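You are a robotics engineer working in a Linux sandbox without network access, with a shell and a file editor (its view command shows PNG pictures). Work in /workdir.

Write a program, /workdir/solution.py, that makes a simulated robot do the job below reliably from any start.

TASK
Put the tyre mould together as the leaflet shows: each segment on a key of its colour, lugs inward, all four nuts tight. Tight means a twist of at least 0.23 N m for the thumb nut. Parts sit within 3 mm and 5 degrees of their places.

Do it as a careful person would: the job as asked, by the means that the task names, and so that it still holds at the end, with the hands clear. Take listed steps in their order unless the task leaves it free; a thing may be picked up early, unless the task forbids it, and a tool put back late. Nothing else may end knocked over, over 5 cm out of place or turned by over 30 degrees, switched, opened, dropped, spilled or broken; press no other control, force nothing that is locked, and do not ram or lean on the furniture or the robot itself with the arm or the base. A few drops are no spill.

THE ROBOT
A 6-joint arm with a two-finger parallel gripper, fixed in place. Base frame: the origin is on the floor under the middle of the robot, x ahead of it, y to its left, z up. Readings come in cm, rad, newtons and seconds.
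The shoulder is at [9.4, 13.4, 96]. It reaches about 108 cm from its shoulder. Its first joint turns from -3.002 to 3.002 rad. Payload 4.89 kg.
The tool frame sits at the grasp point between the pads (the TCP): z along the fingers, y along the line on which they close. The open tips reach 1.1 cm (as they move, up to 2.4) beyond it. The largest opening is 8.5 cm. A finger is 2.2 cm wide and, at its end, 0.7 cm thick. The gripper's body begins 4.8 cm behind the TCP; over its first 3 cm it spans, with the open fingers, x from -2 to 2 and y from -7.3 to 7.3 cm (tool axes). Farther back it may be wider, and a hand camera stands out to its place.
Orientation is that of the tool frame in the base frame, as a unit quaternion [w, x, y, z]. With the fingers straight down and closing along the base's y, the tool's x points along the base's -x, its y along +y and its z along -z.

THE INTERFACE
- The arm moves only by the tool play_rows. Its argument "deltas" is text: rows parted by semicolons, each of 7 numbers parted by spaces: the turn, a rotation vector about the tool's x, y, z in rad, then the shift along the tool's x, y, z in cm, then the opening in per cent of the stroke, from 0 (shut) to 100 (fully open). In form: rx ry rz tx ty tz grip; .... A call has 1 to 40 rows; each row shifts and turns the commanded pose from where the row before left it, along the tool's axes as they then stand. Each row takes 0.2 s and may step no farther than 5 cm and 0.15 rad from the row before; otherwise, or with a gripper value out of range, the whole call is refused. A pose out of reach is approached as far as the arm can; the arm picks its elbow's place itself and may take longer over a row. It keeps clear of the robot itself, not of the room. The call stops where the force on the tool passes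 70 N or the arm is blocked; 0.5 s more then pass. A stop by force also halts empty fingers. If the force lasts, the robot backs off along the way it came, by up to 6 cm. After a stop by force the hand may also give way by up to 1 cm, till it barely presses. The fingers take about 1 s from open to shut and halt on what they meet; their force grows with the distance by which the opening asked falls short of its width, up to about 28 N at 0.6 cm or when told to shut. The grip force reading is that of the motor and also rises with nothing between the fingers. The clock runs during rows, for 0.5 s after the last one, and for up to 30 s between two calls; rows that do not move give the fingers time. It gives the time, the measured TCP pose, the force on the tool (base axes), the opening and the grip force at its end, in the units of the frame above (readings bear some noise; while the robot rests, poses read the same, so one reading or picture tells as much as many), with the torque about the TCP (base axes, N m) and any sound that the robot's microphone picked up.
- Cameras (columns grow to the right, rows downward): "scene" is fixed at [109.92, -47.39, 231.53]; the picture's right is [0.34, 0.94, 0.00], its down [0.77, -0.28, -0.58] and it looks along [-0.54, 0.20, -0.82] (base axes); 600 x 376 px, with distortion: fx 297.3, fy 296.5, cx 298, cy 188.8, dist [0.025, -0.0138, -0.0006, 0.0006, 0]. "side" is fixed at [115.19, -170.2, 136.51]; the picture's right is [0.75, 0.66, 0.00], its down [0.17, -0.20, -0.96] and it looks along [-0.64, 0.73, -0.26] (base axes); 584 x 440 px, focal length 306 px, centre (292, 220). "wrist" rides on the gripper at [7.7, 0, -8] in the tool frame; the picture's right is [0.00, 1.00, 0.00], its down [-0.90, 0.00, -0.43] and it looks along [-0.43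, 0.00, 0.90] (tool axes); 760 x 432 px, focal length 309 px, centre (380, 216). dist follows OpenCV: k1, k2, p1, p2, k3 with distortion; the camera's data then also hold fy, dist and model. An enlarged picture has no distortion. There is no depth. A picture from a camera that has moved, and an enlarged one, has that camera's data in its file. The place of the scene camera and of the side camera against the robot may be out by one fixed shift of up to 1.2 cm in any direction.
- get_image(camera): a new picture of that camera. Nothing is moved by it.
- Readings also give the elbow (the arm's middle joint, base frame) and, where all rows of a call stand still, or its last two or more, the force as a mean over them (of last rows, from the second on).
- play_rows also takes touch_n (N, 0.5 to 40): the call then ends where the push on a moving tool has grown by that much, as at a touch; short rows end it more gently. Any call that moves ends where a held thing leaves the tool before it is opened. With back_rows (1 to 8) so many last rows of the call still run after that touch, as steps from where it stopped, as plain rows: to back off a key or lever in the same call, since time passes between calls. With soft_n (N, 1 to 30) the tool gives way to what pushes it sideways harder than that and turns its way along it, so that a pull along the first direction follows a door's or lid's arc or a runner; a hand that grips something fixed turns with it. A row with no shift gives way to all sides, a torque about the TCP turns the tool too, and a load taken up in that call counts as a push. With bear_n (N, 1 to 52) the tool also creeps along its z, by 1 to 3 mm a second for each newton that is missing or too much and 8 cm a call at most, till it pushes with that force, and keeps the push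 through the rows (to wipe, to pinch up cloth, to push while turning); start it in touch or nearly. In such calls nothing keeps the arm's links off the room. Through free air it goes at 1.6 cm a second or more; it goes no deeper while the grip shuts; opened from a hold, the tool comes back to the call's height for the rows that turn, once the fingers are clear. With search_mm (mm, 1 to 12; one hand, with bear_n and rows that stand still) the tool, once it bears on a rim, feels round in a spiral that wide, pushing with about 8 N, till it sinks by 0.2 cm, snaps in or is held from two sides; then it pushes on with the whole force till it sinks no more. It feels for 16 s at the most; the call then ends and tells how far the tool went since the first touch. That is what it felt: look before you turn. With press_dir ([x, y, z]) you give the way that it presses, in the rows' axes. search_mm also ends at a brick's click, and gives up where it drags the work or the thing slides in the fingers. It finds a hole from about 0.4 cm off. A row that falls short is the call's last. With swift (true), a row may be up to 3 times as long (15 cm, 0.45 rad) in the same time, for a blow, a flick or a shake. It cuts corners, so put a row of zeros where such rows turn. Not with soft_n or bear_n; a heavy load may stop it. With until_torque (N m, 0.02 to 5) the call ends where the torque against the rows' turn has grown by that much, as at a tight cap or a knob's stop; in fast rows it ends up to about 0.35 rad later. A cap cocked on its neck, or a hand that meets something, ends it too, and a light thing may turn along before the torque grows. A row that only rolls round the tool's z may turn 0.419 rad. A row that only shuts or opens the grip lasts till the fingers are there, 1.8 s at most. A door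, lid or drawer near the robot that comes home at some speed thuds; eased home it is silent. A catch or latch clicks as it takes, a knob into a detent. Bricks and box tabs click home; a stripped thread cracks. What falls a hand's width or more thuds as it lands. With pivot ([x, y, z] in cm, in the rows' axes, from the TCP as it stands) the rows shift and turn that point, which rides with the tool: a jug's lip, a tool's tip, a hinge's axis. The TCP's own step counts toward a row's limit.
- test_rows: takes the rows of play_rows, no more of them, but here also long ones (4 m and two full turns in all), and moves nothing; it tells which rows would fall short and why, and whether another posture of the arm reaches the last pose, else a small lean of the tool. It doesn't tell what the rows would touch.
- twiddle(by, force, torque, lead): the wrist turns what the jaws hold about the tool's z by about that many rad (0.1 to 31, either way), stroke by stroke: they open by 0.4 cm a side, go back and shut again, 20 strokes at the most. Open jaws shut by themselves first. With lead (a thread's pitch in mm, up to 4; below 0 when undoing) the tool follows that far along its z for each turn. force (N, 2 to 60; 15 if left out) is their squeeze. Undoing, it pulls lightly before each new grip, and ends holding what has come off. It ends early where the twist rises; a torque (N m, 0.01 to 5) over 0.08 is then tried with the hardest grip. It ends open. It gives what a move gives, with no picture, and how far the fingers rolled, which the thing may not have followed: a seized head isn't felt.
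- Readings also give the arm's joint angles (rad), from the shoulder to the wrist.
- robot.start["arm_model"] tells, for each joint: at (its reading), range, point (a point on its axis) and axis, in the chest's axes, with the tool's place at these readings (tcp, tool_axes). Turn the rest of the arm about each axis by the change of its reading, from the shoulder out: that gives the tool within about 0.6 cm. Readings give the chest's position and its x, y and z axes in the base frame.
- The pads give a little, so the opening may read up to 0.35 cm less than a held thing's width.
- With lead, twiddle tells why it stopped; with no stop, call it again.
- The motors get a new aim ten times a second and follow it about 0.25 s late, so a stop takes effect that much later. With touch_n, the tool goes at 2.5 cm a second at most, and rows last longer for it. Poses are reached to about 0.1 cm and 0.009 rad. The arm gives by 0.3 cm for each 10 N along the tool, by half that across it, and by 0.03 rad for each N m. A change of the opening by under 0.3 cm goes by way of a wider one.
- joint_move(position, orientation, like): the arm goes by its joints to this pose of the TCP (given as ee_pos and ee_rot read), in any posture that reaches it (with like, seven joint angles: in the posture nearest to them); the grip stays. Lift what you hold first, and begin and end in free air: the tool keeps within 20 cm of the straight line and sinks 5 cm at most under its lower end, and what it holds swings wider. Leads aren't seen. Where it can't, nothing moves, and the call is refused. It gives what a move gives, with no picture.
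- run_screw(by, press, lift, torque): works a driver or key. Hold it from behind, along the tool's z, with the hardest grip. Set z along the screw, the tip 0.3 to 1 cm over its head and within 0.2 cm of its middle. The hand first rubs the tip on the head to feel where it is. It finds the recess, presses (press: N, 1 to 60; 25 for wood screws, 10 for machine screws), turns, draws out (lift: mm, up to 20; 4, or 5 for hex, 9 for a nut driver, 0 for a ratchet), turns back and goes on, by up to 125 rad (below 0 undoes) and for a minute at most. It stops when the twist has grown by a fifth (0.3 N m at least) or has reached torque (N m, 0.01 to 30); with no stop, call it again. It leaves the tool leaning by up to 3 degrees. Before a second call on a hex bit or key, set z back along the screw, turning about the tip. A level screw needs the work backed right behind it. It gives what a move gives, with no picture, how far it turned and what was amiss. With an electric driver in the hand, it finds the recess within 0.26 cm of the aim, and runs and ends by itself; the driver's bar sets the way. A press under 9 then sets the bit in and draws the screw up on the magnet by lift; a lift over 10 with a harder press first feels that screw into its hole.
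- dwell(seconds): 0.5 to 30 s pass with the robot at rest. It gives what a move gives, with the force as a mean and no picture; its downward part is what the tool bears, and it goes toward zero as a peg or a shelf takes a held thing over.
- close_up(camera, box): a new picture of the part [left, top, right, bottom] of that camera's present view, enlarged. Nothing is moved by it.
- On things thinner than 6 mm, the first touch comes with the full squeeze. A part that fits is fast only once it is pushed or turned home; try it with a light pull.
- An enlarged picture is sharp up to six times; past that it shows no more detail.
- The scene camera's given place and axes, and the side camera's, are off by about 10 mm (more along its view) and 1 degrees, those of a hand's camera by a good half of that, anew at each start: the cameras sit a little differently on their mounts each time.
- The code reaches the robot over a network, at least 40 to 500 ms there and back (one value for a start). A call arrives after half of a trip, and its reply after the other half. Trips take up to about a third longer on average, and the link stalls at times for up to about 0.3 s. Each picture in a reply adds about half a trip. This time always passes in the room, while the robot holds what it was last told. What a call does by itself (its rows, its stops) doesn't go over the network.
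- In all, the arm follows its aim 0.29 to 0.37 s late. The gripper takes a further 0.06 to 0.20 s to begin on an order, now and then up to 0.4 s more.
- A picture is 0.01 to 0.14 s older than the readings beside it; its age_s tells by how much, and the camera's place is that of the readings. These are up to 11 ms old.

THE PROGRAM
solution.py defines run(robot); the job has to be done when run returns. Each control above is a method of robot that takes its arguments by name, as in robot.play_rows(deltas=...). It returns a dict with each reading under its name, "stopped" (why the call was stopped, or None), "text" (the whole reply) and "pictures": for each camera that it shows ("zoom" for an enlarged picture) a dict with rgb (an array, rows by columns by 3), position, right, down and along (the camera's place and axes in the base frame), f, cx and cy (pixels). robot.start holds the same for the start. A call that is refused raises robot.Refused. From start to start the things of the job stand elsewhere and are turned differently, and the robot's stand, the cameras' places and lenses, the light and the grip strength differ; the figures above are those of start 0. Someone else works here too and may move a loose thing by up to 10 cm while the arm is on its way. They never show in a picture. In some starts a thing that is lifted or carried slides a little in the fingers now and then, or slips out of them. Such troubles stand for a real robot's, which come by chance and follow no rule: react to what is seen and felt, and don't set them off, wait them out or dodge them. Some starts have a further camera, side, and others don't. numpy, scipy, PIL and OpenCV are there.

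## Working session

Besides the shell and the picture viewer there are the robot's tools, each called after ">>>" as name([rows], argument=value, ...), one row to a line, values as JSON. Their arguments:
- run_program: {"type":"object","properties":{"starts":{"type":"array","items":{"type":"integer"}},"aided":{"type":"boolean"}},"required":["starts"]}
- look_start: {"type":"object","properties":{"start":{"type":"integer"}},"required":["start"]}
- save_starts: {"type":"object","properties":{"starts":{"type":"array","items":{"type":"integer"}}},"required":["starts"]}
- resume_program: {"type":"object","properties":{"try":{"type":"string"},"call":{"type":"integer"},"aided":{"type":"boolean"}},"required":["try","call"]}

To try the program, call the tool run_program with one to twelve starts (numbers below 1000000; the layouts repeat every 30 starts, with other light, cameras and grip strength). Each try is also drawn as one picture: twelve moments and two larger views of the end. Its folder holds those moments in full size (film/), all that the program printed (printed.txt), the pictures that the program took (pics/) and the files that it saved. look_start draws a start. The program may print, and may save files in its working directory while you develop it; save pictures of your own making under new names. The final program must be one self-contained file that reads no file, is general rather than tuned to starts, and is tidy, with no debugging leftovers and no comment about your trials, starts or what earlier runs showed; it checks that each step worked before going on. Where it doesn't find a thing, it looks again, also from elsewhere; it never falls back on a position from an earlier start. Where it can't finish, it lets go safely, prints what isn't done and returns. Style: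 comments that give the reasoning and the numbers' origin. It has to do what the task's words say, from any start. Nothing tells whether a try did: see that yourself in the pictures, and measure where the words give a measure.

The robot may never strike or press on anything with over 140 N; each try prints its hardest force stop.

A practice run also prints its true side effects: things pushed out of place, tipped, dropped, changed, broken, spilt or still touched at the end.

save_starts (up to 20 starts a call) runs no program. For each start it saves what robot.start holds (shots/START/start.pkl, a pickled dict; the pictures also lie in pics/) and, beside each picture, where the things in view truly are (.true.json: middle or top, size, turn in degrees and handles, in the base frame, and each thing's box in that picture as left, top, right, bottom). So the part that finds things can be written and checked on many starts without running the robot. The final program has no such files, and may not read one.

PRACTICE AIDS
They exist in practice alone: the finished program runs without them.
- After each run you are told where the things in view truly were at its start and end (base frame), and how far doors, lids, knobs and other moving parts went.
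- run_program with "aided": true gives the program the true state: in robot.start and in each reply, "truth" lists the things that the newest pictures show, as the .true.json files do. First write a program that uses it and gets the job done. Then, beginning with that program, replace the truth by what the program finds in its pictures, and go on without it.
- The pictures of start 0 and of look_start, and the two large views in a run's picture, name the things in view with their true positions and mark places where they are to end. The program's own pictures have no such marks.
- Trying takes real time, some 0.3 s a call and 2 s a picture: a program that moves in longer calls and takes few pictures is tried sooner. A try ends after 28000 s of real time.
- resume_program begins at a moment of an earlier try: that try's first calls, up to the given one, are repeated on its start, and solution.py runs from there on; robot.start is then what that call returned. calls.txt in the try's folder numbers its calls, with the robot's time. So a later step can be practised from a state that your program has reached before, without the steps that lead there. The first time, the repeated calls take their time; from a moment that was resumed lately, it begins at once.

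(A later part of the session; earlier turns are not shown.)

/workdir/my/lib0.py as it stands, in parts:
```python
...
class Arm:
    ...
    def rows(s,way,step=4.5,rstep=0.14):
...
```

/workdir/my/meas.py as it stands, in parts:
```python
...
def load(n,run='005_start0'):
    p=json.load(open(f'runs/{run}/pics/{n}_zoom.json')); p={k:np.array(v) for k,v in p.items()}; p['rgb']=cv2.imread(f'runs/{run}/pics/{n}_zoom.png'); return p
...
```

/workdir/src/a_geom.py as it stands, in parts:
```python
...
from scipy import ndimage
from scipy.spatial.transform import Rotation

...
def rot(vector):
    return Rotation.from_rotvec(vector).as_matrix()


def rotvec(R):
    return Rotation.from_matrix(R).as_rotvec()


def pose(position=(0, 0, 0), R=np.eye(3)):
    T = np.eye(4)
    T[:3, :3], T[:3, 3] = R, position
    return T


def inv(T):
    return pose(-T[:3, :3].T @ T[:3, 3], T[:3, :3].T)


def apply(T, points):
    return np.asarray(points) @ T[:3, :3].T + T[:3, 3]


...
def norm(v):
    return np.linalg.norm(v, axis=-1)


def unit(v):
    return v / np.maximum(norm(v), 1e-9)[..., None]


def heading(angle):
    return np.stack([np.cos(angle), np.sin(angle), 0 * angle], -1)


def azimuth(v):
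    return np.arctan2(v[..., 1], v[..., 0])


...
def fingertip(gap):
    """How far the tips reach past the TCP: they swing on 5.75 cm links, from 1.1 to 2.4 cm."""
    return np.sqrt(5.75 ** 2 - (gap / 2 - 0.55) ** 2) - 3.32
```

View /workdir/my/a.png

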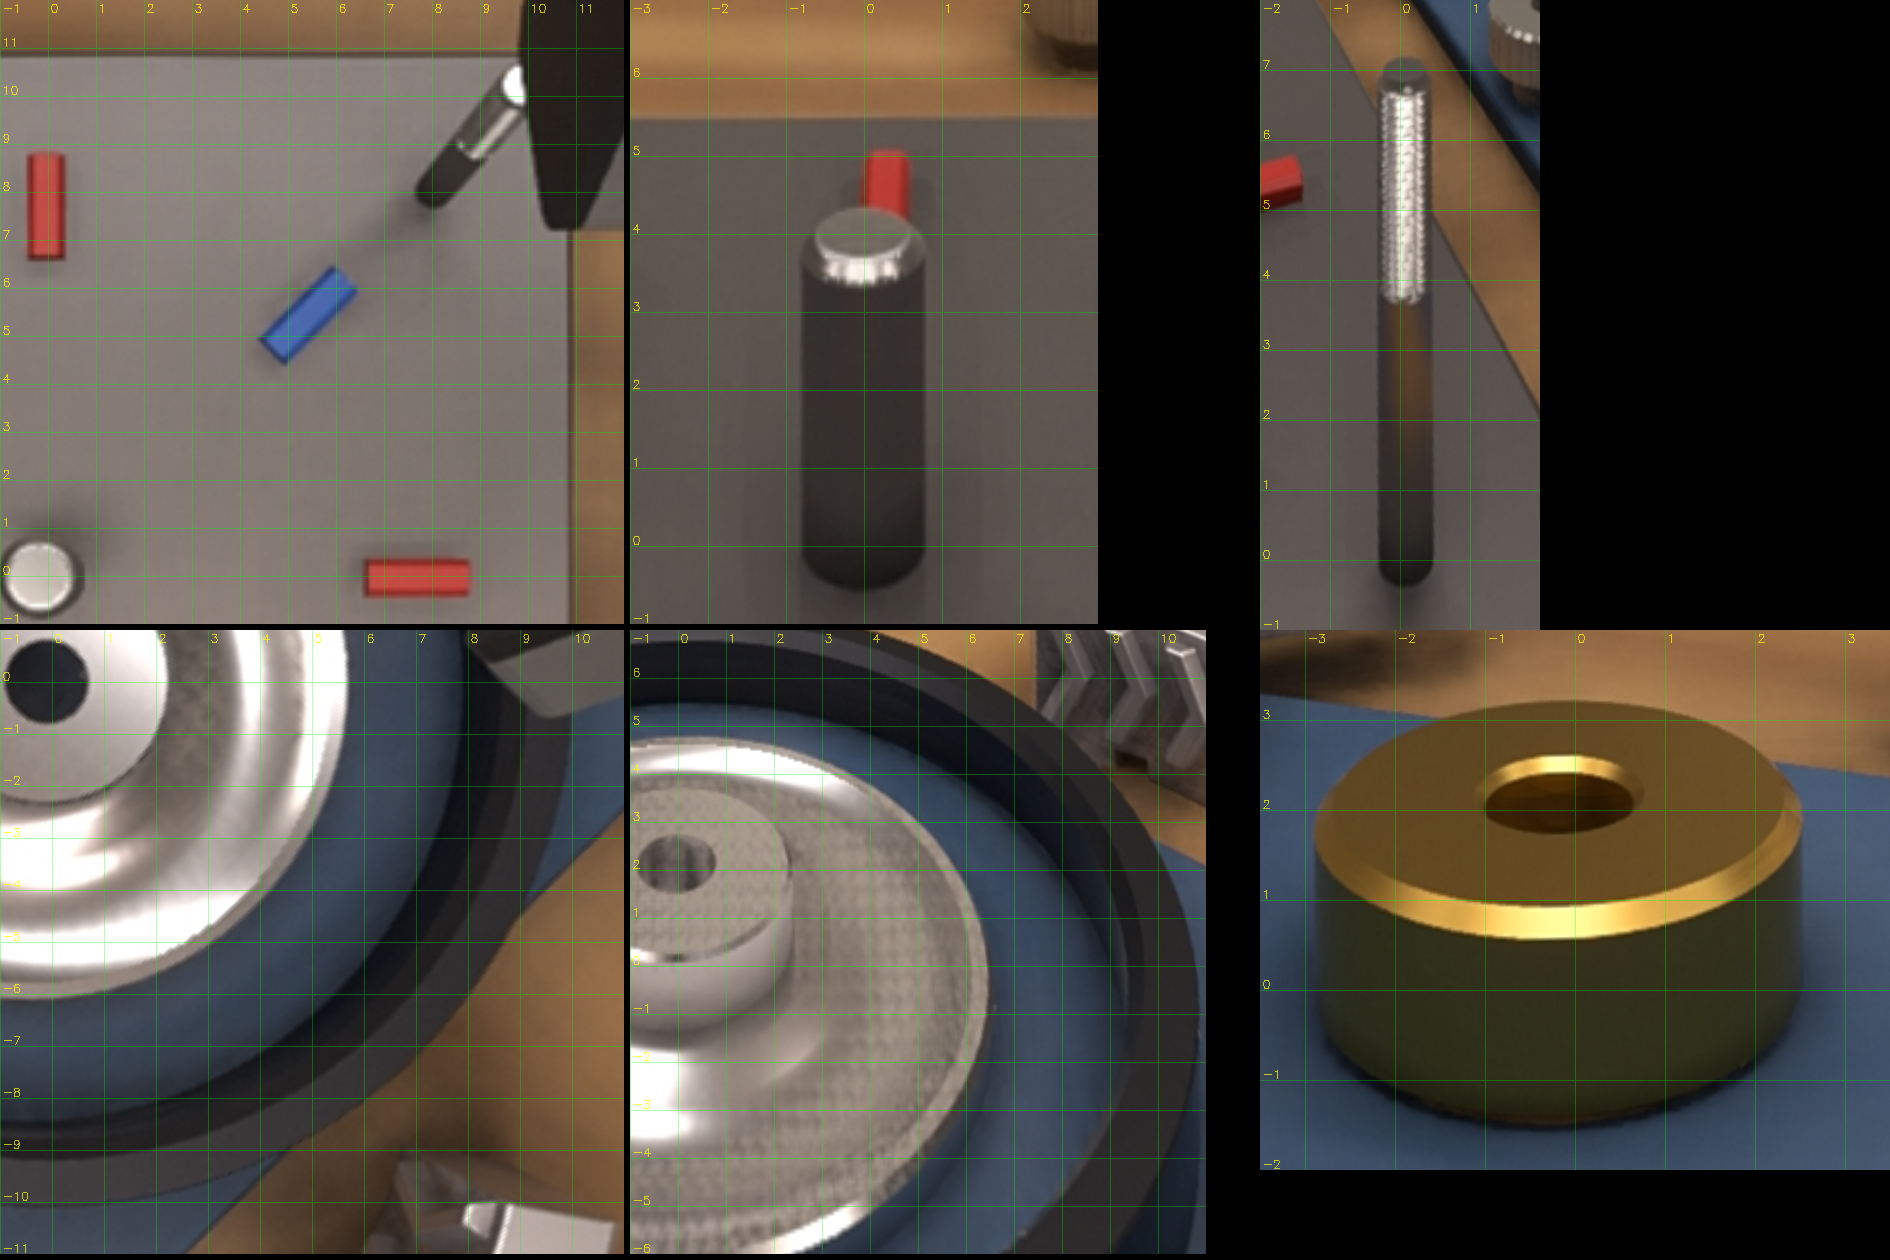

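```bash
cd /workdir; sed -i 's/^from scipy.spatial.transform import Rotation/from scipy.spatial import ConvexHull\nfrom scipy.spatial.transform import Rotation/' src/a_geom.py
cat > src/c_solid.py <<'E'


# ----------------------------------------------------------------------------------------
# Models of the parts: edges to match in pictures, skin points for colour and for clearance
# ----------------------------------------------------------------------------------------
GREY, RED, BLUE, COPPER, BRASS, BLACK = range(6)
CREASE = np.cos(0.35)  # faces that meet at more than 20 degrees show a line


def spread(a, b, spacing):
    """Points at the middles of equal steps from a to b."""
    count = max(1, int(round(norm(b - a) / spacing)))
    return a + (np.arange(count)[:, None] + 0.5) / count * (b - a)


class Solid:
    """A rigid part, built up from turned and convex pieces."""
    VOXEL = 0.08

    def __init__(self, name, spacing):
        self.name, self.spacing = name, spacing
        self.edge_rows, self.skin_rows, self.pieces = [], [], []
        self.outlines = {}

    def add_edge(self, points, along, normal_a, normal_b, sharp):
        columns = np.broadcast_arrays(points, along, normal_a, normal_b)
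        self.edge_rows.append(np.hstack([*columns, np.full((len(columns[0]), 1), sharp)]))

    def add_skin(self, points, normal, colour):
        self.skin_rows.append(np.hstack([*np.broadcast_arrays(points, normal), np.full((len(points), 1), colour)]))

    def lathe(self, profile, colour, at=(0, 0, 0), span=np.pi):
        """Turns an anticlockwise (radius, height) polygon about z, from -span to span."""
        profile, at = np.array(profile, float), np.array(at, float)
        ahead = np.roll(profile, -1, 0)
        ways = unit(ahead - profile)
        normals = ways[:, ::-1] * [1, -1]

        def lift(rz, angle):
            return rz[..., :1] * heading(angle) + rz[..., 1:] * Z

        def around(radius, spacing):
            count = max(int(2 * span * radius / spacing), int(2 * span))
            return ((np.arange(count) + 0.5) / count * 2 - 1) * span

        for p, q, way, normal, before in zip(profile, ahead, ways, normals, np.roll(normals, 1, 0)):
            if p[0] > 0 and normal @ before < CREASE:
                a = around(p[0], self.spacing)
                self.add_edge(at + lift(p, a), heading(a + np.pi / 2), lift(before, a), lift(normal, a), True)
            if p[0] == 0 and q[0] == 0:
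                continue
            for s in spread(p, q, self.spacing):
                if abs(normal[0]) > 0.5:
                    a = around(1, 0.09)
                    half = (a[1] - a[0]) / 2
                    self.add_edge(at + lift(s, a), lift(way, a), lift(normal, a - half), lift(normal, a + half), False)
                if span < np.pi:
                    for end in np.array([[-span], [span]]):
                        cap = heading(end + np.sign(end) * np.pi / 2)
                        self.add_edge(at + lift(s, end), lift(way, end), lift(normal, end), cap, True)
            for s in spread(p, q, 1.5 * self.spacing):
                a = around(s[0], 1.5 * self.spacing)
                self.add_skin(at + lift(s, a), lift(normal, a), colour)

        def contains(points):
            d = points - at
            r, z = np.hypot(d[:, 0], d[:, 1]), d[:, 2]
            inside = np.zeros(len(d), bool)
            for (r0, z0), (r1, z1) in zip(profile, ahead):
                if z0 != z1:
                    inside ^= ((z0 > z) != (z1 > z)) & (r < r0 + (z - z0) * (r1 - r0) / (z1 - z0))
            return inside & (np.abs(azimuth(d)) <= span)

        self.pieces.append(contains)

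    def block(self, corners, colour):
        """Adds the convex hull of some corners."""
        hull = ConvexHull(corners)
        for i, (triangle, plane) in enumerate(zip(hull.simplices, hull.equations)):
            a, b, c = hull.points[triangle]
            for k, j in enumerate(hull.neighbors[i]):
                bend = plane[:3] @ hull.equations[j, :3]
                if j > i and bend < 0.999:
                    p, q = hull.points[np.delete(triangle, k)]
                    self.add_edge(spread(p, q, self.spacing), unit(q - p), plane[:3], hull.equations[j, :3],
                                  bend < CREASE)
            count = int(norm(np.cross(b - a, c - a)) / (2 * self.spacing) ** 2) + 1
            weights = np.random.default_rng(i).dirichlet([1.5] * 3, count)
            self.add_skin(weights @ [a, b, c], plane[:3], colour)

        def contains(points):
            inside = np.all((points > hull.min_bound) & (points < hull.max_bound), 1)
            inside[inside] = (points[inside] @ hull.equations[:, :3].T + hull.equations[:, 3]).max(1) < 0
            return inside

        self.pieces.append(contains)

    def line(self, corners, normal):
        """A line drawn on a face: a label's border, or the mouth of a slot or hole."""
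        for p, q in zip(corners, corners[1:]):
            self.add_edge(spread(p, q, self.spacing / 2), unit(q - p), normal, normal, True)

    def finish(self, middle):
        """Moves the origin to 'middle' and tabulates which space the part fills."""
        self.middle = np.array(middle, float)
        edges, skin = np.vstack(self.edge_rows), np.vstack(self.skin_rows)
        self.edge_points = edges[:, :3] - middle
        self.edge_ways, self.normal_a, self.normal_b = edges[:, 3:6], edges[:, 6:9], edges[:, 9:12]
        self.sharp = edges[:, 12] > 0
        self.skin, self.skin_normals, self.colours = skin[:, :3] - middle, skin[:, 3:6], skin[:, 6].astype(int)
        self.cloud = np.vstack([self.edge_points[self.sharp], self.skin])
        self.radius = norm(self.cloud).max()
        self.voxel = max(0.06, self.radius / 110)
        self.corner = self.cloud.min(0) - 0.3
        axes = [np.arange(lo, hi + 0.3, self.voxel) for lo, hi in zip(self.corner, self.cloud.max(0))]
        cells = np.stack(np.meshgrid(*axes, indexing="ij"), -1)
        filled = np.any([piece(cells.reshape(-1, 3) + middle) for piece in self.pieces], 0)
        # One layer is peeled off, so that a point on the surface never hides itself.
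        self.filled = ndimage.binary_erosion(filled.reshape(cells.shape[:3]))
        return self

    def hides(self, points, eye):
        """Which points the part hides from an eye; all in its own frame."""
        steps = np.arange(0.1, 2 * self.radius, max(0.12, self.radius / 30))
        rays = points[:, None] + unit(eye - points)[:, None] * steps[:, None]
        cells = np.clip(((rays - self.corner) / self.voxel + 0.5).astype(int), 0, np.array(self.filled.shape) - 1)
        return self.filled[cells[..., 0], cells[..., 1], cells[..., 2]].any(1)

    def outline(self, eye):
        """Edge points, their directions and the skin's indices that an eye (in the part's frame) sees."""
        key = tuple(np.round(np.append(unit(eye) * 18, np.log(norm(eye)) * 5)))
        if key not in self.outlines:
            rays = eye - self.edge_points
            a, b = (rays * self.normal_a).sum(1) > 0, (rays * self.normal_b).sum(1) > 0
            edges = np.flatnonzero(np.where(self.sharp, a | b, a ^ b))
            edges = edges[~self.hides(self.edge_points[edges], eye)]
            skin = np.flatnonzero((unit(eye - self.skin) * self.skin_normals).sum(1) > 0.3)
            skin = skin[~self.hides(self.skin[skin], eye)]
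            self.outlines[key] = edges, skin
        edges, skin = self.outlines[key]
        return self.edge_points[edges], self.edge_ways[edges], skin
E
cat > src/d_parts.py <<'E'


def turned(name, profile, colour, spacing):
    part = Solid(name, spacing)
    part.lathe(profile, colour)
    return part.finish((0, 0, max(z for _, z in profile) / 2))


def make_segment(name, colour, lugs, lug_swing, crest, root):
    part = Solid(name, 0.3)
    span = np.radians(22.3)
    part.lathe([(6.5, 0), (8.8, 0), (8.8, 4.1), (8.5, 4.4), (6.5, 4.4)], GREY, span=span)
    for middle in lugs:
        for end in (0.8, 3.85):
            corners = [r * heading(np.radians(middle + lean + side * width / 2)) + z * Z
                       for r, width in ((6.0, crest), (6.55, root))
                       for z, lean in ((end, lug_swing), (2.3, -lug_swing)) for side in (-1, 1)]
            part.block(corners, GREY)
    label = np.array([(x, y, 4.41) for x, y in ((6.8, -0.7), (8.3, -0.7), (8.3, 0.7), (6.8, 0.7), (6.8, -0.7))])
    part.line(label, Z)
    part.skin_rows = [rows[(rows[:, 2] < 4.39) | (np.abs(rows[:, 1]) > 0.8)] for rows in part.skin_rows]
    part.add_skin(np.array([(x, y, 4.41) for x in (7.15, 7.55, 7.95) for y in (-0.35, 0, 0.35)]), Z, colour)
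    for x, normal in ((6.49, -X), (8.79, X)):
        part.line(np.array([(x, -0.43, 0), (x, -0.43, 0.55), (x, 0.43, 0.55), (x, 0.43, 0)]), normal)
    return part.finish((7.55, 0, 2.2))


def make_bed():
    part = Solid("bed", 0.5)
    part.block([(x, y, z) for x in (-11, 11) for y in (-11, 11) for z in (-1.8, -0.05)], GREY)
    part.lathe([(0, 0), (0.8, 0), (0.8, 3.8), (0.6, 4.0), (0, 4.0)], GREY)
    key = np.array([(x, s * y, z) for x in (6.6, 8.8) for s in (-1, 1) for y, z in ((0.4, 0), (0.4, 0.35), (0.25, 0.5))])
    for k in range(8):
        part.block(key @ rot(k * np.pi / 4 * Z).T, (RED, BLUE)[k % 2])
    for stud in STUDS:
        part.lathe([(0, 0), (0.4, 0), (0.4, 6.9), (0.3, 7.0), (0, 7.0)], GREY, at=stud)
    return part.finish((0, 0, 0))


def make_upper_plate():
    part = Solid("upper plate", 0.5)
    part.lathe([(0, 0), (7.9, 0), (7.9, 0.7), (1.9, 0.7), (1.9, 2.4), (1.7, 2.6), (0, 2.6)], GREY)
    circle = heading(np.linspace(0, 2 * np.pi, 25))
    for stud in STUDS:
        rim = np.vstack([stud + 1.25 * circle, 0.6 * stud + 1.25 * circle])
        part.block(np.vstack([rim, rim + 0.7 * Z]), GREY)
        part.line(stud + 0.5 * circle + 0.7 * Z, Z)
    return part.finish((0, 0, 1.3))


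STUDS = 8 * np.array([(1, 1, 0), (-1, 1, 0), (-1, -1, 0), (1, -1, 0)], float)
E
cat > src/e_view.py <<'E'


# ----------------------------------------------------------------------------------------
# Pictures
# ----------------------------------------------------------------------------------------
# The hand camera's stated place on the tool; how far it really is off is calibrated.
CAMERA = pose((7.7, 0, -8), np.array([(0, 1, 0), (-0.903, 0, -0.4296), (-0.4296, 0, 0.903)]).T)
WIDTH, HEIGHT, FOCAL = 760, 432, 309.3


def finger_clearance(points, gap):
    """Rough distance of points (tool frame) from the fingers and their links; below 0 is inside."""
    x, out = np.abs(points[..., 0]), np.abs(points[..., 1]) - gap / 2
    up = fingertip(gap) - points[..., 2]
    # A finger is 0.8 cm thick at its tip and 1.35 cm behind that; its knuckle stands out by 3.1 cm.
    thick = np.interp(up, (0.5, 0.7, 5.0, 9.0), (0.8, 1.35, 3.2, 7.3 - gap / 2))
    half_width = np.interp(up, (3.5, 4.5), (1.1, 2.0))
    inner = np.interp(up, (4.5, 4.8 + fingertip(gap)), (0.0, -gap / 2 - 1))
    return np.max([x - half_width, out - thick, inner - out, -up], 0)


class View:
    """A picture from the hand camera."""
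    OFFSETS = np.arange(-7, 8, dtype=np.float32)

    def __init__(self, picture, gap, mount):
        self.rgb = np.asarray(picture["rgb"], np.float32)
        self.focal, self.centre = picture["f"], np.array([picture["cx"], picture["cy"]])
        axes = np.stack([picture["right"], picture["down"], picture["along"]], 1)
        self.stated = pose(picture["position"], Rotation.from_matrix(axes).as_matrix())
        self.tool = self.stated @ inv(CAMERA)
        self.gap, self.levels = gap, {}
        self.set_mount(mount)

    def set_mount(self, mount):
        self.camera = self.stated @ mount
        self.eye, self.to_camera = self.camera[:3, 3], inv(self.camera)
        # Depth of the gripper on a coarse grid, to tell which points it hides.
        v, u = np.mgrid[4:HEIGHT:8, 4:WIDTH:8]
        rays = np.dstack([(np.dstack([u, v]) - self.centre) / self.focal, np.ones(u.shape)])
        depths = np.arange(3.0, 17.0, 0.35)
        hit = finger_clearance(apply(CAMERA @ mount, rays[:, :, None] * depths[:, None]), self.gap) < 0.1
        self.gripper = ndimage.minimum_filter(np.where(hit.any(2), depths[hit.argmax(2)], np.inf), 3)

    def project(self, points):
        local = apply(self.to_camera, points)
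        depth = np.maximum(local[..., 2], 1e-3)
        return local[..., :2] * (self.focal / depth)[..., None] + self.centre, depth

    def shows(self, uv, depth):
        u, v = uv[..., 0], uv[..., 1]
        framed = (u > 3) & (u < WIDTH - 3) & (v > 3) & (v < HEIGHT - 3)
        return framed & (depth < self.gripper[(v * framed).astype(int) // 8, (u * framed).astype(int) // 8])

    def gradients(self, level):
        """Colour gradients of the picture shrunk by 2 ** level, in units of what counts as an edge."""
        if level not in self.levels:
            small = cv2.resize(self.rgb, None, fx=0.5 ** level, fy=0.5 ** level, interpolation=cv2.INTER_AREA)
            small = cv2.GaussianBlur(small, (0, 0), 0.8)
            gx, gy = (cv2.Sobel(small, cv2.CV_32F, k, 1 - k, scale=1 / 8) for k in (1, 0))
            size = np.sqrt((gx ** 2 + gy ** 2).sum(2))
            # An edge must stand out from the grain, and by 2.5 % from the brightness around it.
            floor = np.maximum(2.5 * np.median(size), 0.025 * cv2.blur(norm(small), (5, 5)))[..., None] + 0.3
            self.levels[level] = gx / floor, gy / floor
        return self.levels[level]

    def match(self, points, ways, reach):
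        """Looks across each model edge for picture edges within about 'reach' cm.

        Returns the points in sight, how each would move across its edge in the picture (per cm
        of motion), how far it should move (cm), and how strong the evidence for that is."""
        uv, depth = self.project(points)
        along = self.project(points + 0.01 * ways)[0] - uv
        seen = self.shows(uv, depth) & (norm(along) > 0.003 * self.focal / depth)
        if seen.sum() < 3:
            return None
        points, uv, depth, across = points[seen], uv[seen], depth[seen], unit(along[seen])[:, ::-1] * [1, -1]
        scale = self.focal / np.median(depth)
        level = int(np.clip(np.log2(reach * scale / 1.3), 0, 3))
        sigma = np.clip(reach * scale / 2 ** level, 0.9, 3.5)
        at = (uv / 2 ** level - 0.5)[:, None] + across[:, None] * self.OFFSETS[:, None]
        gx, gy = (cv2.remap(g, at.astype(np.float32), None, cv2.INTER_LINEAR) for g in self.gradients(level))
        nx, ny = across[:, :1, None], across[:, 1:, None]
        power, total = ((gx * nx + gy * ny) ** 2).sum(2), (gx ** 2 + gy ** 2).sum(2) + 1e-6
        size = np.sqrt(power)
        left, middle, right = size[:, :-2], size[:, 1:-1], size[:, 2:]
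        peak = (middle > left) & (middle >= right)
        offsets = self.OFFSETS[1:-1] + peak * (right - left) / np.maximum(2 * (2 * middle - left - right), 1e-6)
        strength = (power / (1 + power) * (power / total) ** 6)[:, 1:-1]
        votes = peak * strength * np.exp(-0.5 * (offsets / sigma) ** 2)
        pixel = 2 ** level * depth / self.focal
        error = (votes * offsets).sum(1) / (votes.sum(1) + 1e-9) * pixel
        motion = np.column_stack([across, -(across * (uv - self.centre)).sum(1) / self.focal]) @ self.camera[:3, :3].T
        return points, motion, error, votes.max(1), sigma * pixel


def matches(views, solid, T, reach):
    for view in views:
        points, ways, _ = solid.outline(apply(inv(T), view.eye))
        found = view.match(apply(T, points), ways @ T[:3, :3].T, reach)
        if found:
            yield view, *found


def fit(views, solid, T, reaches, slack=(1.0, 1.0, 1.0, 0.3, 0.3, 0.3), prior=None):
    """Draws a pose onto the pictures' edges, looking less far at each round.

    'slack' is how far (cm and rad, base axes) it may stray from the prior. Returns the pose
    and the share of the model's edges that were found."""
    prior = T if prior is None else prior
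    stiffness = np.diag(np.array(slack, float) ** -2)
    score = 0.0
    for reach in reaches:
        H = stiffness.copy()
        g = stiffness @ np.append(prior[:3, 3] - T[:3, 3], rotvec(prior[:3, :3] @ T[:3, :3].T))
        found = []
        for _, points, motion, error, votes, sigma in matches(views, solid, T, reach):
            J = np.hstack([motion, np.cross(points - T[:3, 3], motion)])
            # Neighbouring points err together, so each counts as a third of a measurement.
            weighted = J.T * (votes / sigma ** 2 / 3)
            H, g = H + weighted @ J, g + weighted @ error
            found.append(votes)
        if not found:
            return T, 0.0
        step = np.linalg.solve(H, g)
        T = pose(T[:3, 3] + step[:3], rot(step[3:]) @ T[:3, :3])
        score = np.concatenate(found).sum() / (sum(map(len, found)) + 10)
    return T, score
E
cat > my/dev.py <<'E'
import sys,pickle,glob,json,time,os
for _f in sorted(glob.glob('/workdir/src/[a-s]_*.py')): exec(compile(open(_f).read(),_f,'exec'))
def loadpic(run,n,kind='zoom'):
    p=json.load(open(f'/workdir/runs/{run}/pics/{n}_{kind}.json')); p={k:np.array(v) for k,v in p.items()}; p['rgb']=cv2.imread(f'/workdir/runs/{run}/pics/{n}_{kind}.png')[:,:,::-1]; return p
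def draw(view,items,k=1,crop=None,text=None,size=None):
    im=np.clip(view.rgb[:,:,::-1],0,255).astype(np.uint8)
    o=np.zeros(2)
    if crop is not None:
        uv,d=view.project(np.array(crop[0],float)); h=crop[1]*view.focal/d; o=uv-h; k=size/(2*h)
        im=cv2.warpAffine(im,np.array([[k,0,-k*(o[0]-.5)-.5],[0,k,-k*(o[1]-.5)-.5]]),(size,size),flags=cv2.INTER_CUBIC)
    else: im=cv2.resize(im,None,fx=k,fy=k,interpolation=cv2.INTER_CUBIC)
    for solid,T in items:
        P,D,_=solid.outline(apply(inv(T),view.eye)); P=apply(T,P); D=D@T[:3,:3].T
        uv,d=view.project(P); ok=view.shows(uv,d); e=view.project(P+0.15*solid.spacing*D)[0]-uv
        for a,b in zip(uv[ok],e[ok]):
            cv2.line(im,tuple((((a-b-o)*k-.5)*16).astype(int)),tuple((((a+b-o)*k-.5)*16).astype(int)),(0,255,0),1,cv2.LINE_AA,4)
    if text: cv2.putText(im,text,(3,14),0,.45,(0,255,255),1)
    return im
def mosaic(ims,cols,out='/workdir/my/a.png'):
    h=max(i.shape[0] for i in ims); w=max(i.shape[1] for i in ims)
    ims=[cv2.copyMakeBorder(i,0,h-i.shape[0],0,w-i.shape[1],0) for i in ims]
    while len(ims)%cols: ims.append(ims[0]*0)
    cv2.imwrite(out,np.vstack([np.hstack(ims[i:i+cols]) for i in range(0,len(ims),cols)]))
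np.set_printoptions(suppress=True,linewidth=200,precision=3)
E
cat > my/t1.py <<'E'
exec(open('/workdir/my/dev.py').read())
import importlib.util
g={}; exec(open('/workdir/my/cal0.py').read().split("if __name__")[0],g)
t=time.time(); BED=make_bed(); print(time.time()-t,BED.filled.shape,len(BED.edge_points),len(BED.skin))
def bundle(views,M,B,solid=BED):
    for reach in (0.15,0.1,0.06,0.04,0.03,0.03,0.02,0.02):
        H=np.eye(10)*1e-2; gg=np.zeros(10); sc=[]
        for v,P,m,e,w,s in matches(views,solid,B,reach):
            mc=m@v.camera[:3,:3]; Pc=apply(v.to_camera,P)
            J=np.column_stack([m,np.cross(P-B[:3,3],m)[:,2],-mc,-np.cross(Pc,mc)])
            W=J.T*(w/s**2); H+=W@J; gg+=W@e; sc.append(w.mean())
        x=np.linalg.solve(H,gg); B=pose(B[:3,3]+x[:3],rot(x[3]*Z)@B[:3,:3]); M=M@pose(x[4:7],rot(x[7:]))
        for v in views: v.camera=v.stated@M; v.eye=v.camera[:3,3]; v.to_camera=inv(v.camera)
    return M,B,np.round(sc,2)
CAL={}
for f in sorted(glob.glob('runs/009*/data.pkl')):
    d=pickle.load(open(f,'rb')); M0,B0=g['calib'](d,False); B0[2,3]-=0.3
    views=[View(p,8.5,M0) for p in d['cal']]
    t=time.time(); M,B,sc=bundle(views,M0,B0)
    print(f[5:17],M0[:3,3],M[:3,3],B0[:3,3],B[:3,3],sc,round(time.time()-t,1))
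    print('     single view:',[ (fit([v],BED,B,[.05,.03,.02,.02],slack=(1,1,1,1e-4,1e-4,1))[0][:3,3]-B[:3,3]).round(2).tolist() for v in views])
    CAL[int(f.split('start')[1].split('/')[0])]=(M,B)
pickle.dump(CAL,open('my/cal.pkl','wb'))
M,B=CAL[0]
mosaic([draw(View(loadpic('005_start0',n),8.5,M),[(BED,B)],1.2) for n in ('017','023')],2)
E
python3 my/t1.py
```

```text
1.311161994934082 (159, 159, 67) 5532 2780
009_start0/d [-1.141 -0.261 -0.161] [-1.096 -0.251 -0.129] [60.037 38.918 75.739] [60.037 38.921 75.772] [0.59 0.64 0.52 0.57] 0.2
     single view: [[-0.01, 0.01, 0.02], [0.01, -0.01, 0.01], [-0.01, 0.01, -0.01], [0.0, -0.01, 0.02]]
009_start11/ [-0.482 -1.029  1.064] [-0.486 -1.064  1.095] [49.403 42.454 75.822] [49.401 42.46  75.904] [0.6  0.71 0.53 0.6 ] 0.2
     single view: [[-0.0, 0.01, 0.02], [0.01, -0.0, -0.03], [-0.02, -0.03, 0.02], [0.02, -0.01, 0.04]]
009_start17/ [0.358 0.768 0.032] [0.303 0.841 0.003] [38.899 45.904 75.821] [38.886 45.915 75.831] [0.63 0.71 0.55 0.68] 0.2
     single view: [[-0.01, 0.01, 0.05], [0.0, -0.0, -0.03], [-0.01, 0.01, -0.01], [0.0, -0.0, -0.02]]
009_start21/ [0.428 0.02  0.03 ] [ 0.287  0.08  -0.007] [52.957 38.953 75.857] [52.947 38.976 75.885] [0.51 0.66 0.55 0.53] 0.2
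     single view: [[-0.02, 0.03, 0.09], [0.0, -0.0, -0.07], [0.0, 0.03, -0.03], [-0.03, -0.0, -0.08]]
009_start28/ [ 0.621 -0.585  1.685] [ 0.608 -0.533  1.563] [46.462 47.715 75.795] [46.451 47.721 75.808] [0.63 0.7  0.53 0.63] 0.2
     single view: [[-0.02, 0.01, 0.02], [0.0, 0.01, -0.02], [0.01, -0.0, 0.03], [0.01, -0.02, -0.03]]
009_start29/ [-0.468 -0.277  1.3  ] [-0.46  -0.281  1.314] [42.475 35.391 75.798] [42.471 35.391 75.825] [0.64 0.77 0.54 0.68] 0.2
     single view: [[-0.01, 0.01, 0.01], [0.01, -0.0, -0.05], [-0.0, -0.02, 0.04], [0.01, -0.0, -0.01]]
009_start3/d [ 0.309 -0.278  0.34 ] [ 0.365 -0.305  0.386] [49.399 35.33  75.83 ] [49.401 35.332 75.863] [0.64 0.69 0.55 0.62] 0.2
     single view: [[-0.01, 0.01, -0.01], [0.0, -0.0, -0.02], [0.01, -0.02, 0.04], [0.0, -0.02, 0.01]]
009_start6/d [-0.291  0.145  1.236] [-0.238  0.125  1.173] [52.4   44.375 75.763] [52.401 44.373 75.772] [0.57 0.65 0.54 0.63] 0.2
     single view: [[-0.02, 0.01, 0.01], [0.01, 0.0, -0.02], [0.01, 0.0, 0.02], [0.0, -0.02, 0.0]]
```

View /workdir/my/a.png

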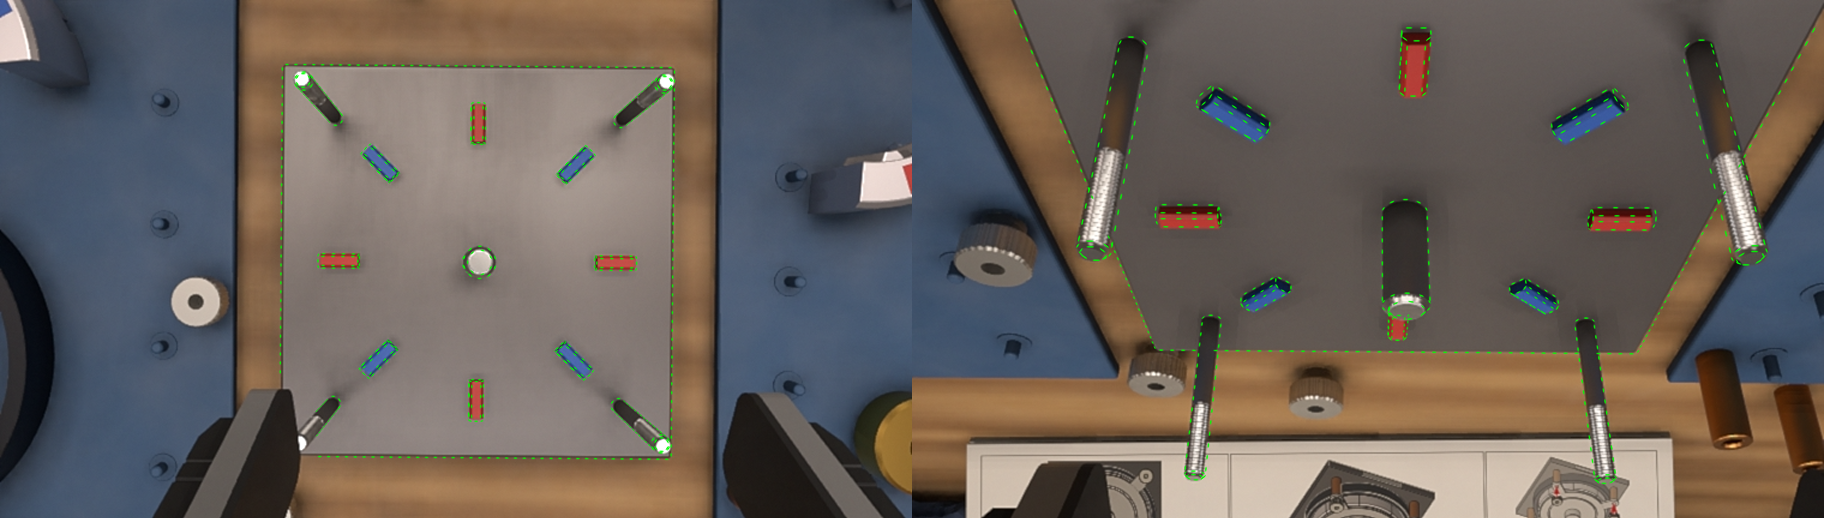

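```bash
cd /workdir; cat > my/t2.py <<'E'
exec(open('/workdir/my/dev.py').read())
CAL=pickle.load(open('my/cal.pkl','rb'))
P={'bead core':turned('core',[(0.83,0),(2.7,0),(2.7,2.2),(0.83,2.2)],BRASS,.3),'distance bush':turned('b',[(0.45,0),(.9,0),(.9,4.4),(0.45,4.4)],COPPER,.3),
'closing ring':turned('r',[(8.9,0),(10.05,0),(10.05,2.4),(8.9,2.4)],BLACK,.5),'coarse tread segment':make_segment('c',RED,(-11,11),4.5,5.5,9.3),'fine tread segment':make_segment('f',BLUE,(-14.8,0,14.8),3.3,3.7,5.8)}
cols={GREY:(200,200,200),RED:(0,0,255),BLUE:(255,0,0),COPPER:(255,0,255),BRASS:(0,255,255),BLACK:(0,160,0),'wood':(40,120,200),'board':(255,200,0),'bed':(255,255,255)}
ims=[]
for s,(M,B) in CAL.items():
    d=pickle.load(open(f'runs/009_start{s}/data.pkl','rb'))
    S={k:[] for k in cols}
    for p in d['survey']:
        v=View(p,8.5,M); im=cv2.GaussianBlur(v.rgb,(0,0),.7)
        def samp(k,Q):
            uv,dp=v.project(Q); ok=v.shows(uv,dp); S[k]+=list(im[uv[ok,1].astype(int),uv[ok,0].astype(int)])
        for t in p['truth']:
            if t['name'] in P and t['tilt']==0:
                o=P[t['name']]; T=pose(t['centre'],rot(np.radians(t['yaw']+(90 if 'seg' in t['name'] else 0))*Z))
                k=o.outline(apply(inv(T),v.eye))[2]
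                for c in set(o.colours[k]): samp(c,apply(T,o.skin[k][o.colours[k]==c]))
        b=B[:3,3]; fw=heading(np.pi/4); lf=heading(3*np.pi/4); r=np.random.rand(60,2)
        samp('bed',b+(r[:,:1]*8-4)*fw+(r[:,1:]*3+2)*lf); samp('wood',b-1.8*Z+(r[:,:1]*5+14)*fw+(r[:,1:]*20-10)*lf); samp('board',b-Z+(r[:,:1]*10-5)*fw+(r[:,1:]*10+20)*lf)
    ch=lambda a:(lambda L:np.stack([L[...,0]-L[...,1],L[...,1]-L[...,2],L.mean(-1)],-1))(np.log(np.array(a)+10))
    ref=np.median(ch(S['bed']),0); im=np.zeros((460,460,3),np.uint8)
    for g in np.arange(-.5,1.6,.25): cv2.line(im,(int(140+g*250),0),(int(140+g*250),460),(50,50,50)); cv2.line(im,(0,int(320-g*250)),(460,int(320-g*250)),(50,50,50))
    for k in (GREY,COPPER,BRASS,BLACK,RED,BLUE,'wood','board','bed'):
        for c in (ch(S[k])-ref)[::max(1,len(S[k])//500)]: cv2.circle(im,(int(140+c[0]*250),int(320-c[1]*250)),1,cols[k],-1)
    print(s,'bed',ref,*[f"{k}:{(np.median(ch(S[k]),0)-ref).round(2)}" for k in ('wood','board',RED,BLUE,COPPER,BRASS,BLACK)])
    ims.append(im)
mosaic(ims,4)
E
python3 my/t2.py
```

```text
0 bed [0.082 0.045 4.886] wood:[0.18 0.31 0.13] board:[-0.23 -0.24 -0.13] 1:[ 0.7   0.04 -0.02] 2:[-0.36 -0.5  -0.05] 3:[ 0.31  0.44 -0.91] 4:[ 0.11  0.58 -0.23] 5:[-0.07 -0.1  -0.85]
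11 bed [0.072 0.024 4.952] wood:[0.18 0.32 0.1 ] board:[-0.22 -0.23 -0.13] 1:[ 0.77  0.04 -0.09] 2:[-0.33 -0.48  0.02] 3:[ 0.35  0.53 -0.84] 4:[0.17 0.65 0.01] 5:[-0.06 -0.1  -0.88]
17 bed [-0.052 -0.049  5.095] wood:[ 0.19  0.31 -0.01] board:[-0.21 -0.22 -0.31] 1:[ 0.71  0.03 -0.12] 2:[-0.39 -0.51 -0.2 ] 3:[ 0.07  0.15 -1.16] 4:[ 0.17  0.61 -0.23] 5:[-0.06 -0.1  -0.99]
21 bed [ 0.014 -0.014  4.873] wood:[0.19 0.31 0.05] board:[-0.23 -0.24 -0.15] 1:[ 0.73  0.03 -0.13] 2:[-0.31 -0.46  0.06] 3:[ 0.28  0.4  -0.93] 4:[ 0.17  0.66 -0.02] 5:[-0.06 -0.1  -0.89]
28 bed [0.017 0.018 4.981] wood:[0.18 0.32 0.17] board:[-0.25 -0.25 -0.13] 1:[ 0.79  0.04 -0.09] 2:[-0.35 -0.49 -0.08] 3:[ 0.23  0.35 -0.94] 4:[0.17 0.66 0.03] 5:[-0.06 -0.09 -0.87]
29 bed [0.065 0.055 4.815] wood:[0.18 0.31 0.09] board:[-0.24 -0.24 -0.11] 1:[ 0.76  0.05 -0.07] 2:[-0.33 -0.48 -0.06] 3:[ 0.51  0.7  -0.79] 4:[ 0.12  0.52 -0.21] 5:[-0.07 -0.1  -0.95]
3 bed [0.104 0.036 4.876] wood:[0.18 0.32 0.15] board:[-0.24 -0.24 -0.12] 1:[ 0.71  0.03 -0.04] 2:[-0.34 -0.48 -0.02] 3:[ 0.28  0.42 -1.02] 4:[ 0.16  0.62 -0.13] 5:[-0.07 -0.1  -0.91]
6 bed [ 0.057 -0.018  5.062] wood:[0.18 0.32 0.15] board:[-0.25 -0.22 -0.07] 1:[ 0.72  0.03 -0.07] 2:[-0.35 -0.46  0.  ] 3:[ 0.27  0.47 -0.94] 4:[0.16 0.63 0.04] 5:[-0.07 -0.09 -0.85]
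```

View /workdir/my/a.png

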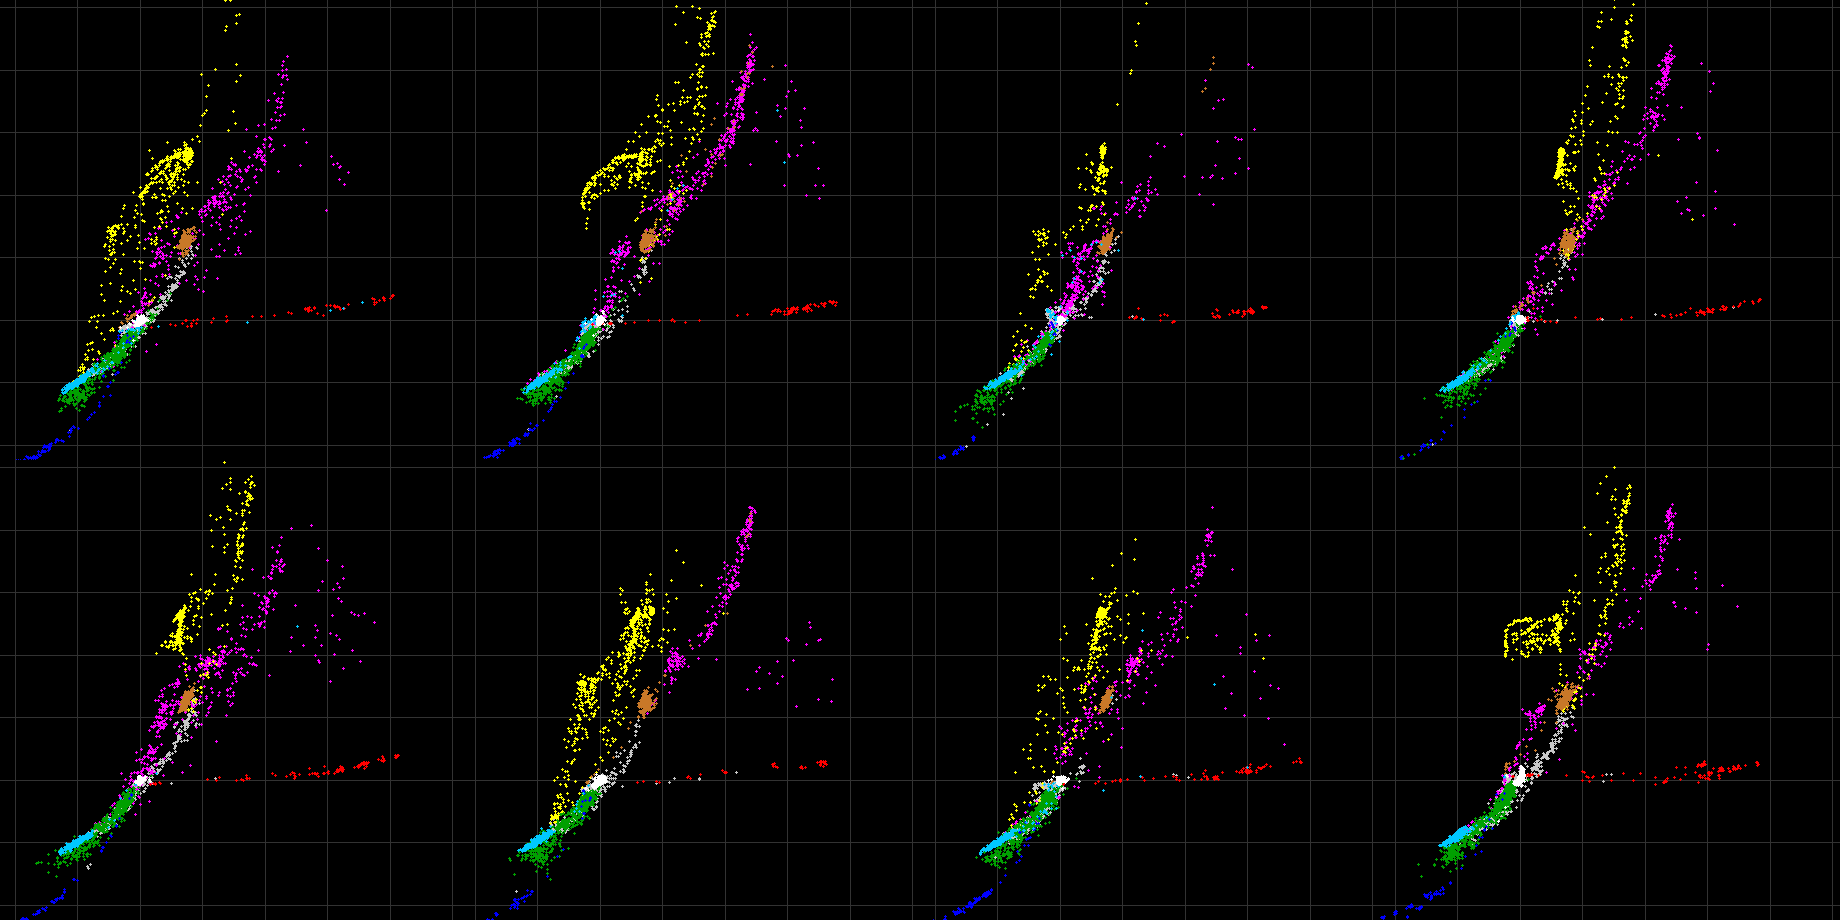

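```bash
cd /workdir; cat > my/t3.py <<'E'
exec(open('/workdir/my/dev.py').read())
CAL=pickle.load(open('my/cal.pkl','rb'))
WOOD,BOARD,OTHER=6,7,8
def chroma(rgb):
    L=np.log(rgb+10); return np.stack([L[...,0]-L[...,1],L[...,1]-L[...,2],L.mean(-1)],-1)
def classes(rgb,grey):
    a,b,l=np.moveaxis(chroma(cv2.GaussianBlur(rgb,(0,0),.7))-grey,-1,0)
    return np.select([(a>.33)&(b<.22),(b<-.38)&(l>-.55),(b>.2)&(b-1.5*a>.2),((b>.44)&(a>.22))|((l<-.5)&(b>.1)),l<-.6,
      (a>.11)&(b>.21)&(l>-.35),(a<-.14)&(b<-.13)&(l<.2)],[RED,BLUE,BRASS,COPPER,BLACK,WOOD,BOARD],GREY)
pal=np.array([(200,200,200),(0,0,255),(255,0,0),(255,0,255),(0,255,255),(0,160,0),(20,60,100),(90,60,20),(0,0,0)],np.uint8)
ims=[]
for s in (17,28,29):
    M,B=CAL[s]; d=pickle.load(open(f'runs/009_start{s}/data.pkl','rb'))
    V=[View(p,8.5,M) for p in d['survey']]
    v=View(d['cal'][1],8.5,M); uv=v.project(apply(B,4*heading(np.arange(40.))))[0].astype(int); grey=np.median(chroma(v.rgb[uv[:,1],uv[:,0]]),0)
    u,w=np.meshgrid(np.arange(-62,66,.2),np.arange(-32,32,.2)); P=B[:3,3]+u[...,None]*heading(3*np.pi/4)+w[...,None]*heading(np.pi/4)-0.4*Z
    votes=np.zeros(u.shape+(9,))
    for v in V:
        C=classes(v.rgb,grey); uv,dp=v.project(P); ok=v.shows(uv,dp); uv=(uv*ok[...,None]).astype(int)
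        votes+=ok[...,None]*(C[uv[...,1],uv[...,0]][...,None]==np.arange(9))
    n=votes.sum(-1); fg=votes[...,:6].sum(-1)
    im=np.where((fg>=0.74*n)[...,None],pal[votes[...,:6].argmax(-1)],pal[6+votes[...,6:8].argmax(-1)]); im[n<2]//=2
    ims+= [cv2.resize(im,None,fx=1.35,fy=1.35),pal[classes(V[0 if s!=28 else 6].rgb,grey)]]
mosaic(ims,2)
E
python3 my/t3.py
```

```text
(no output)
```

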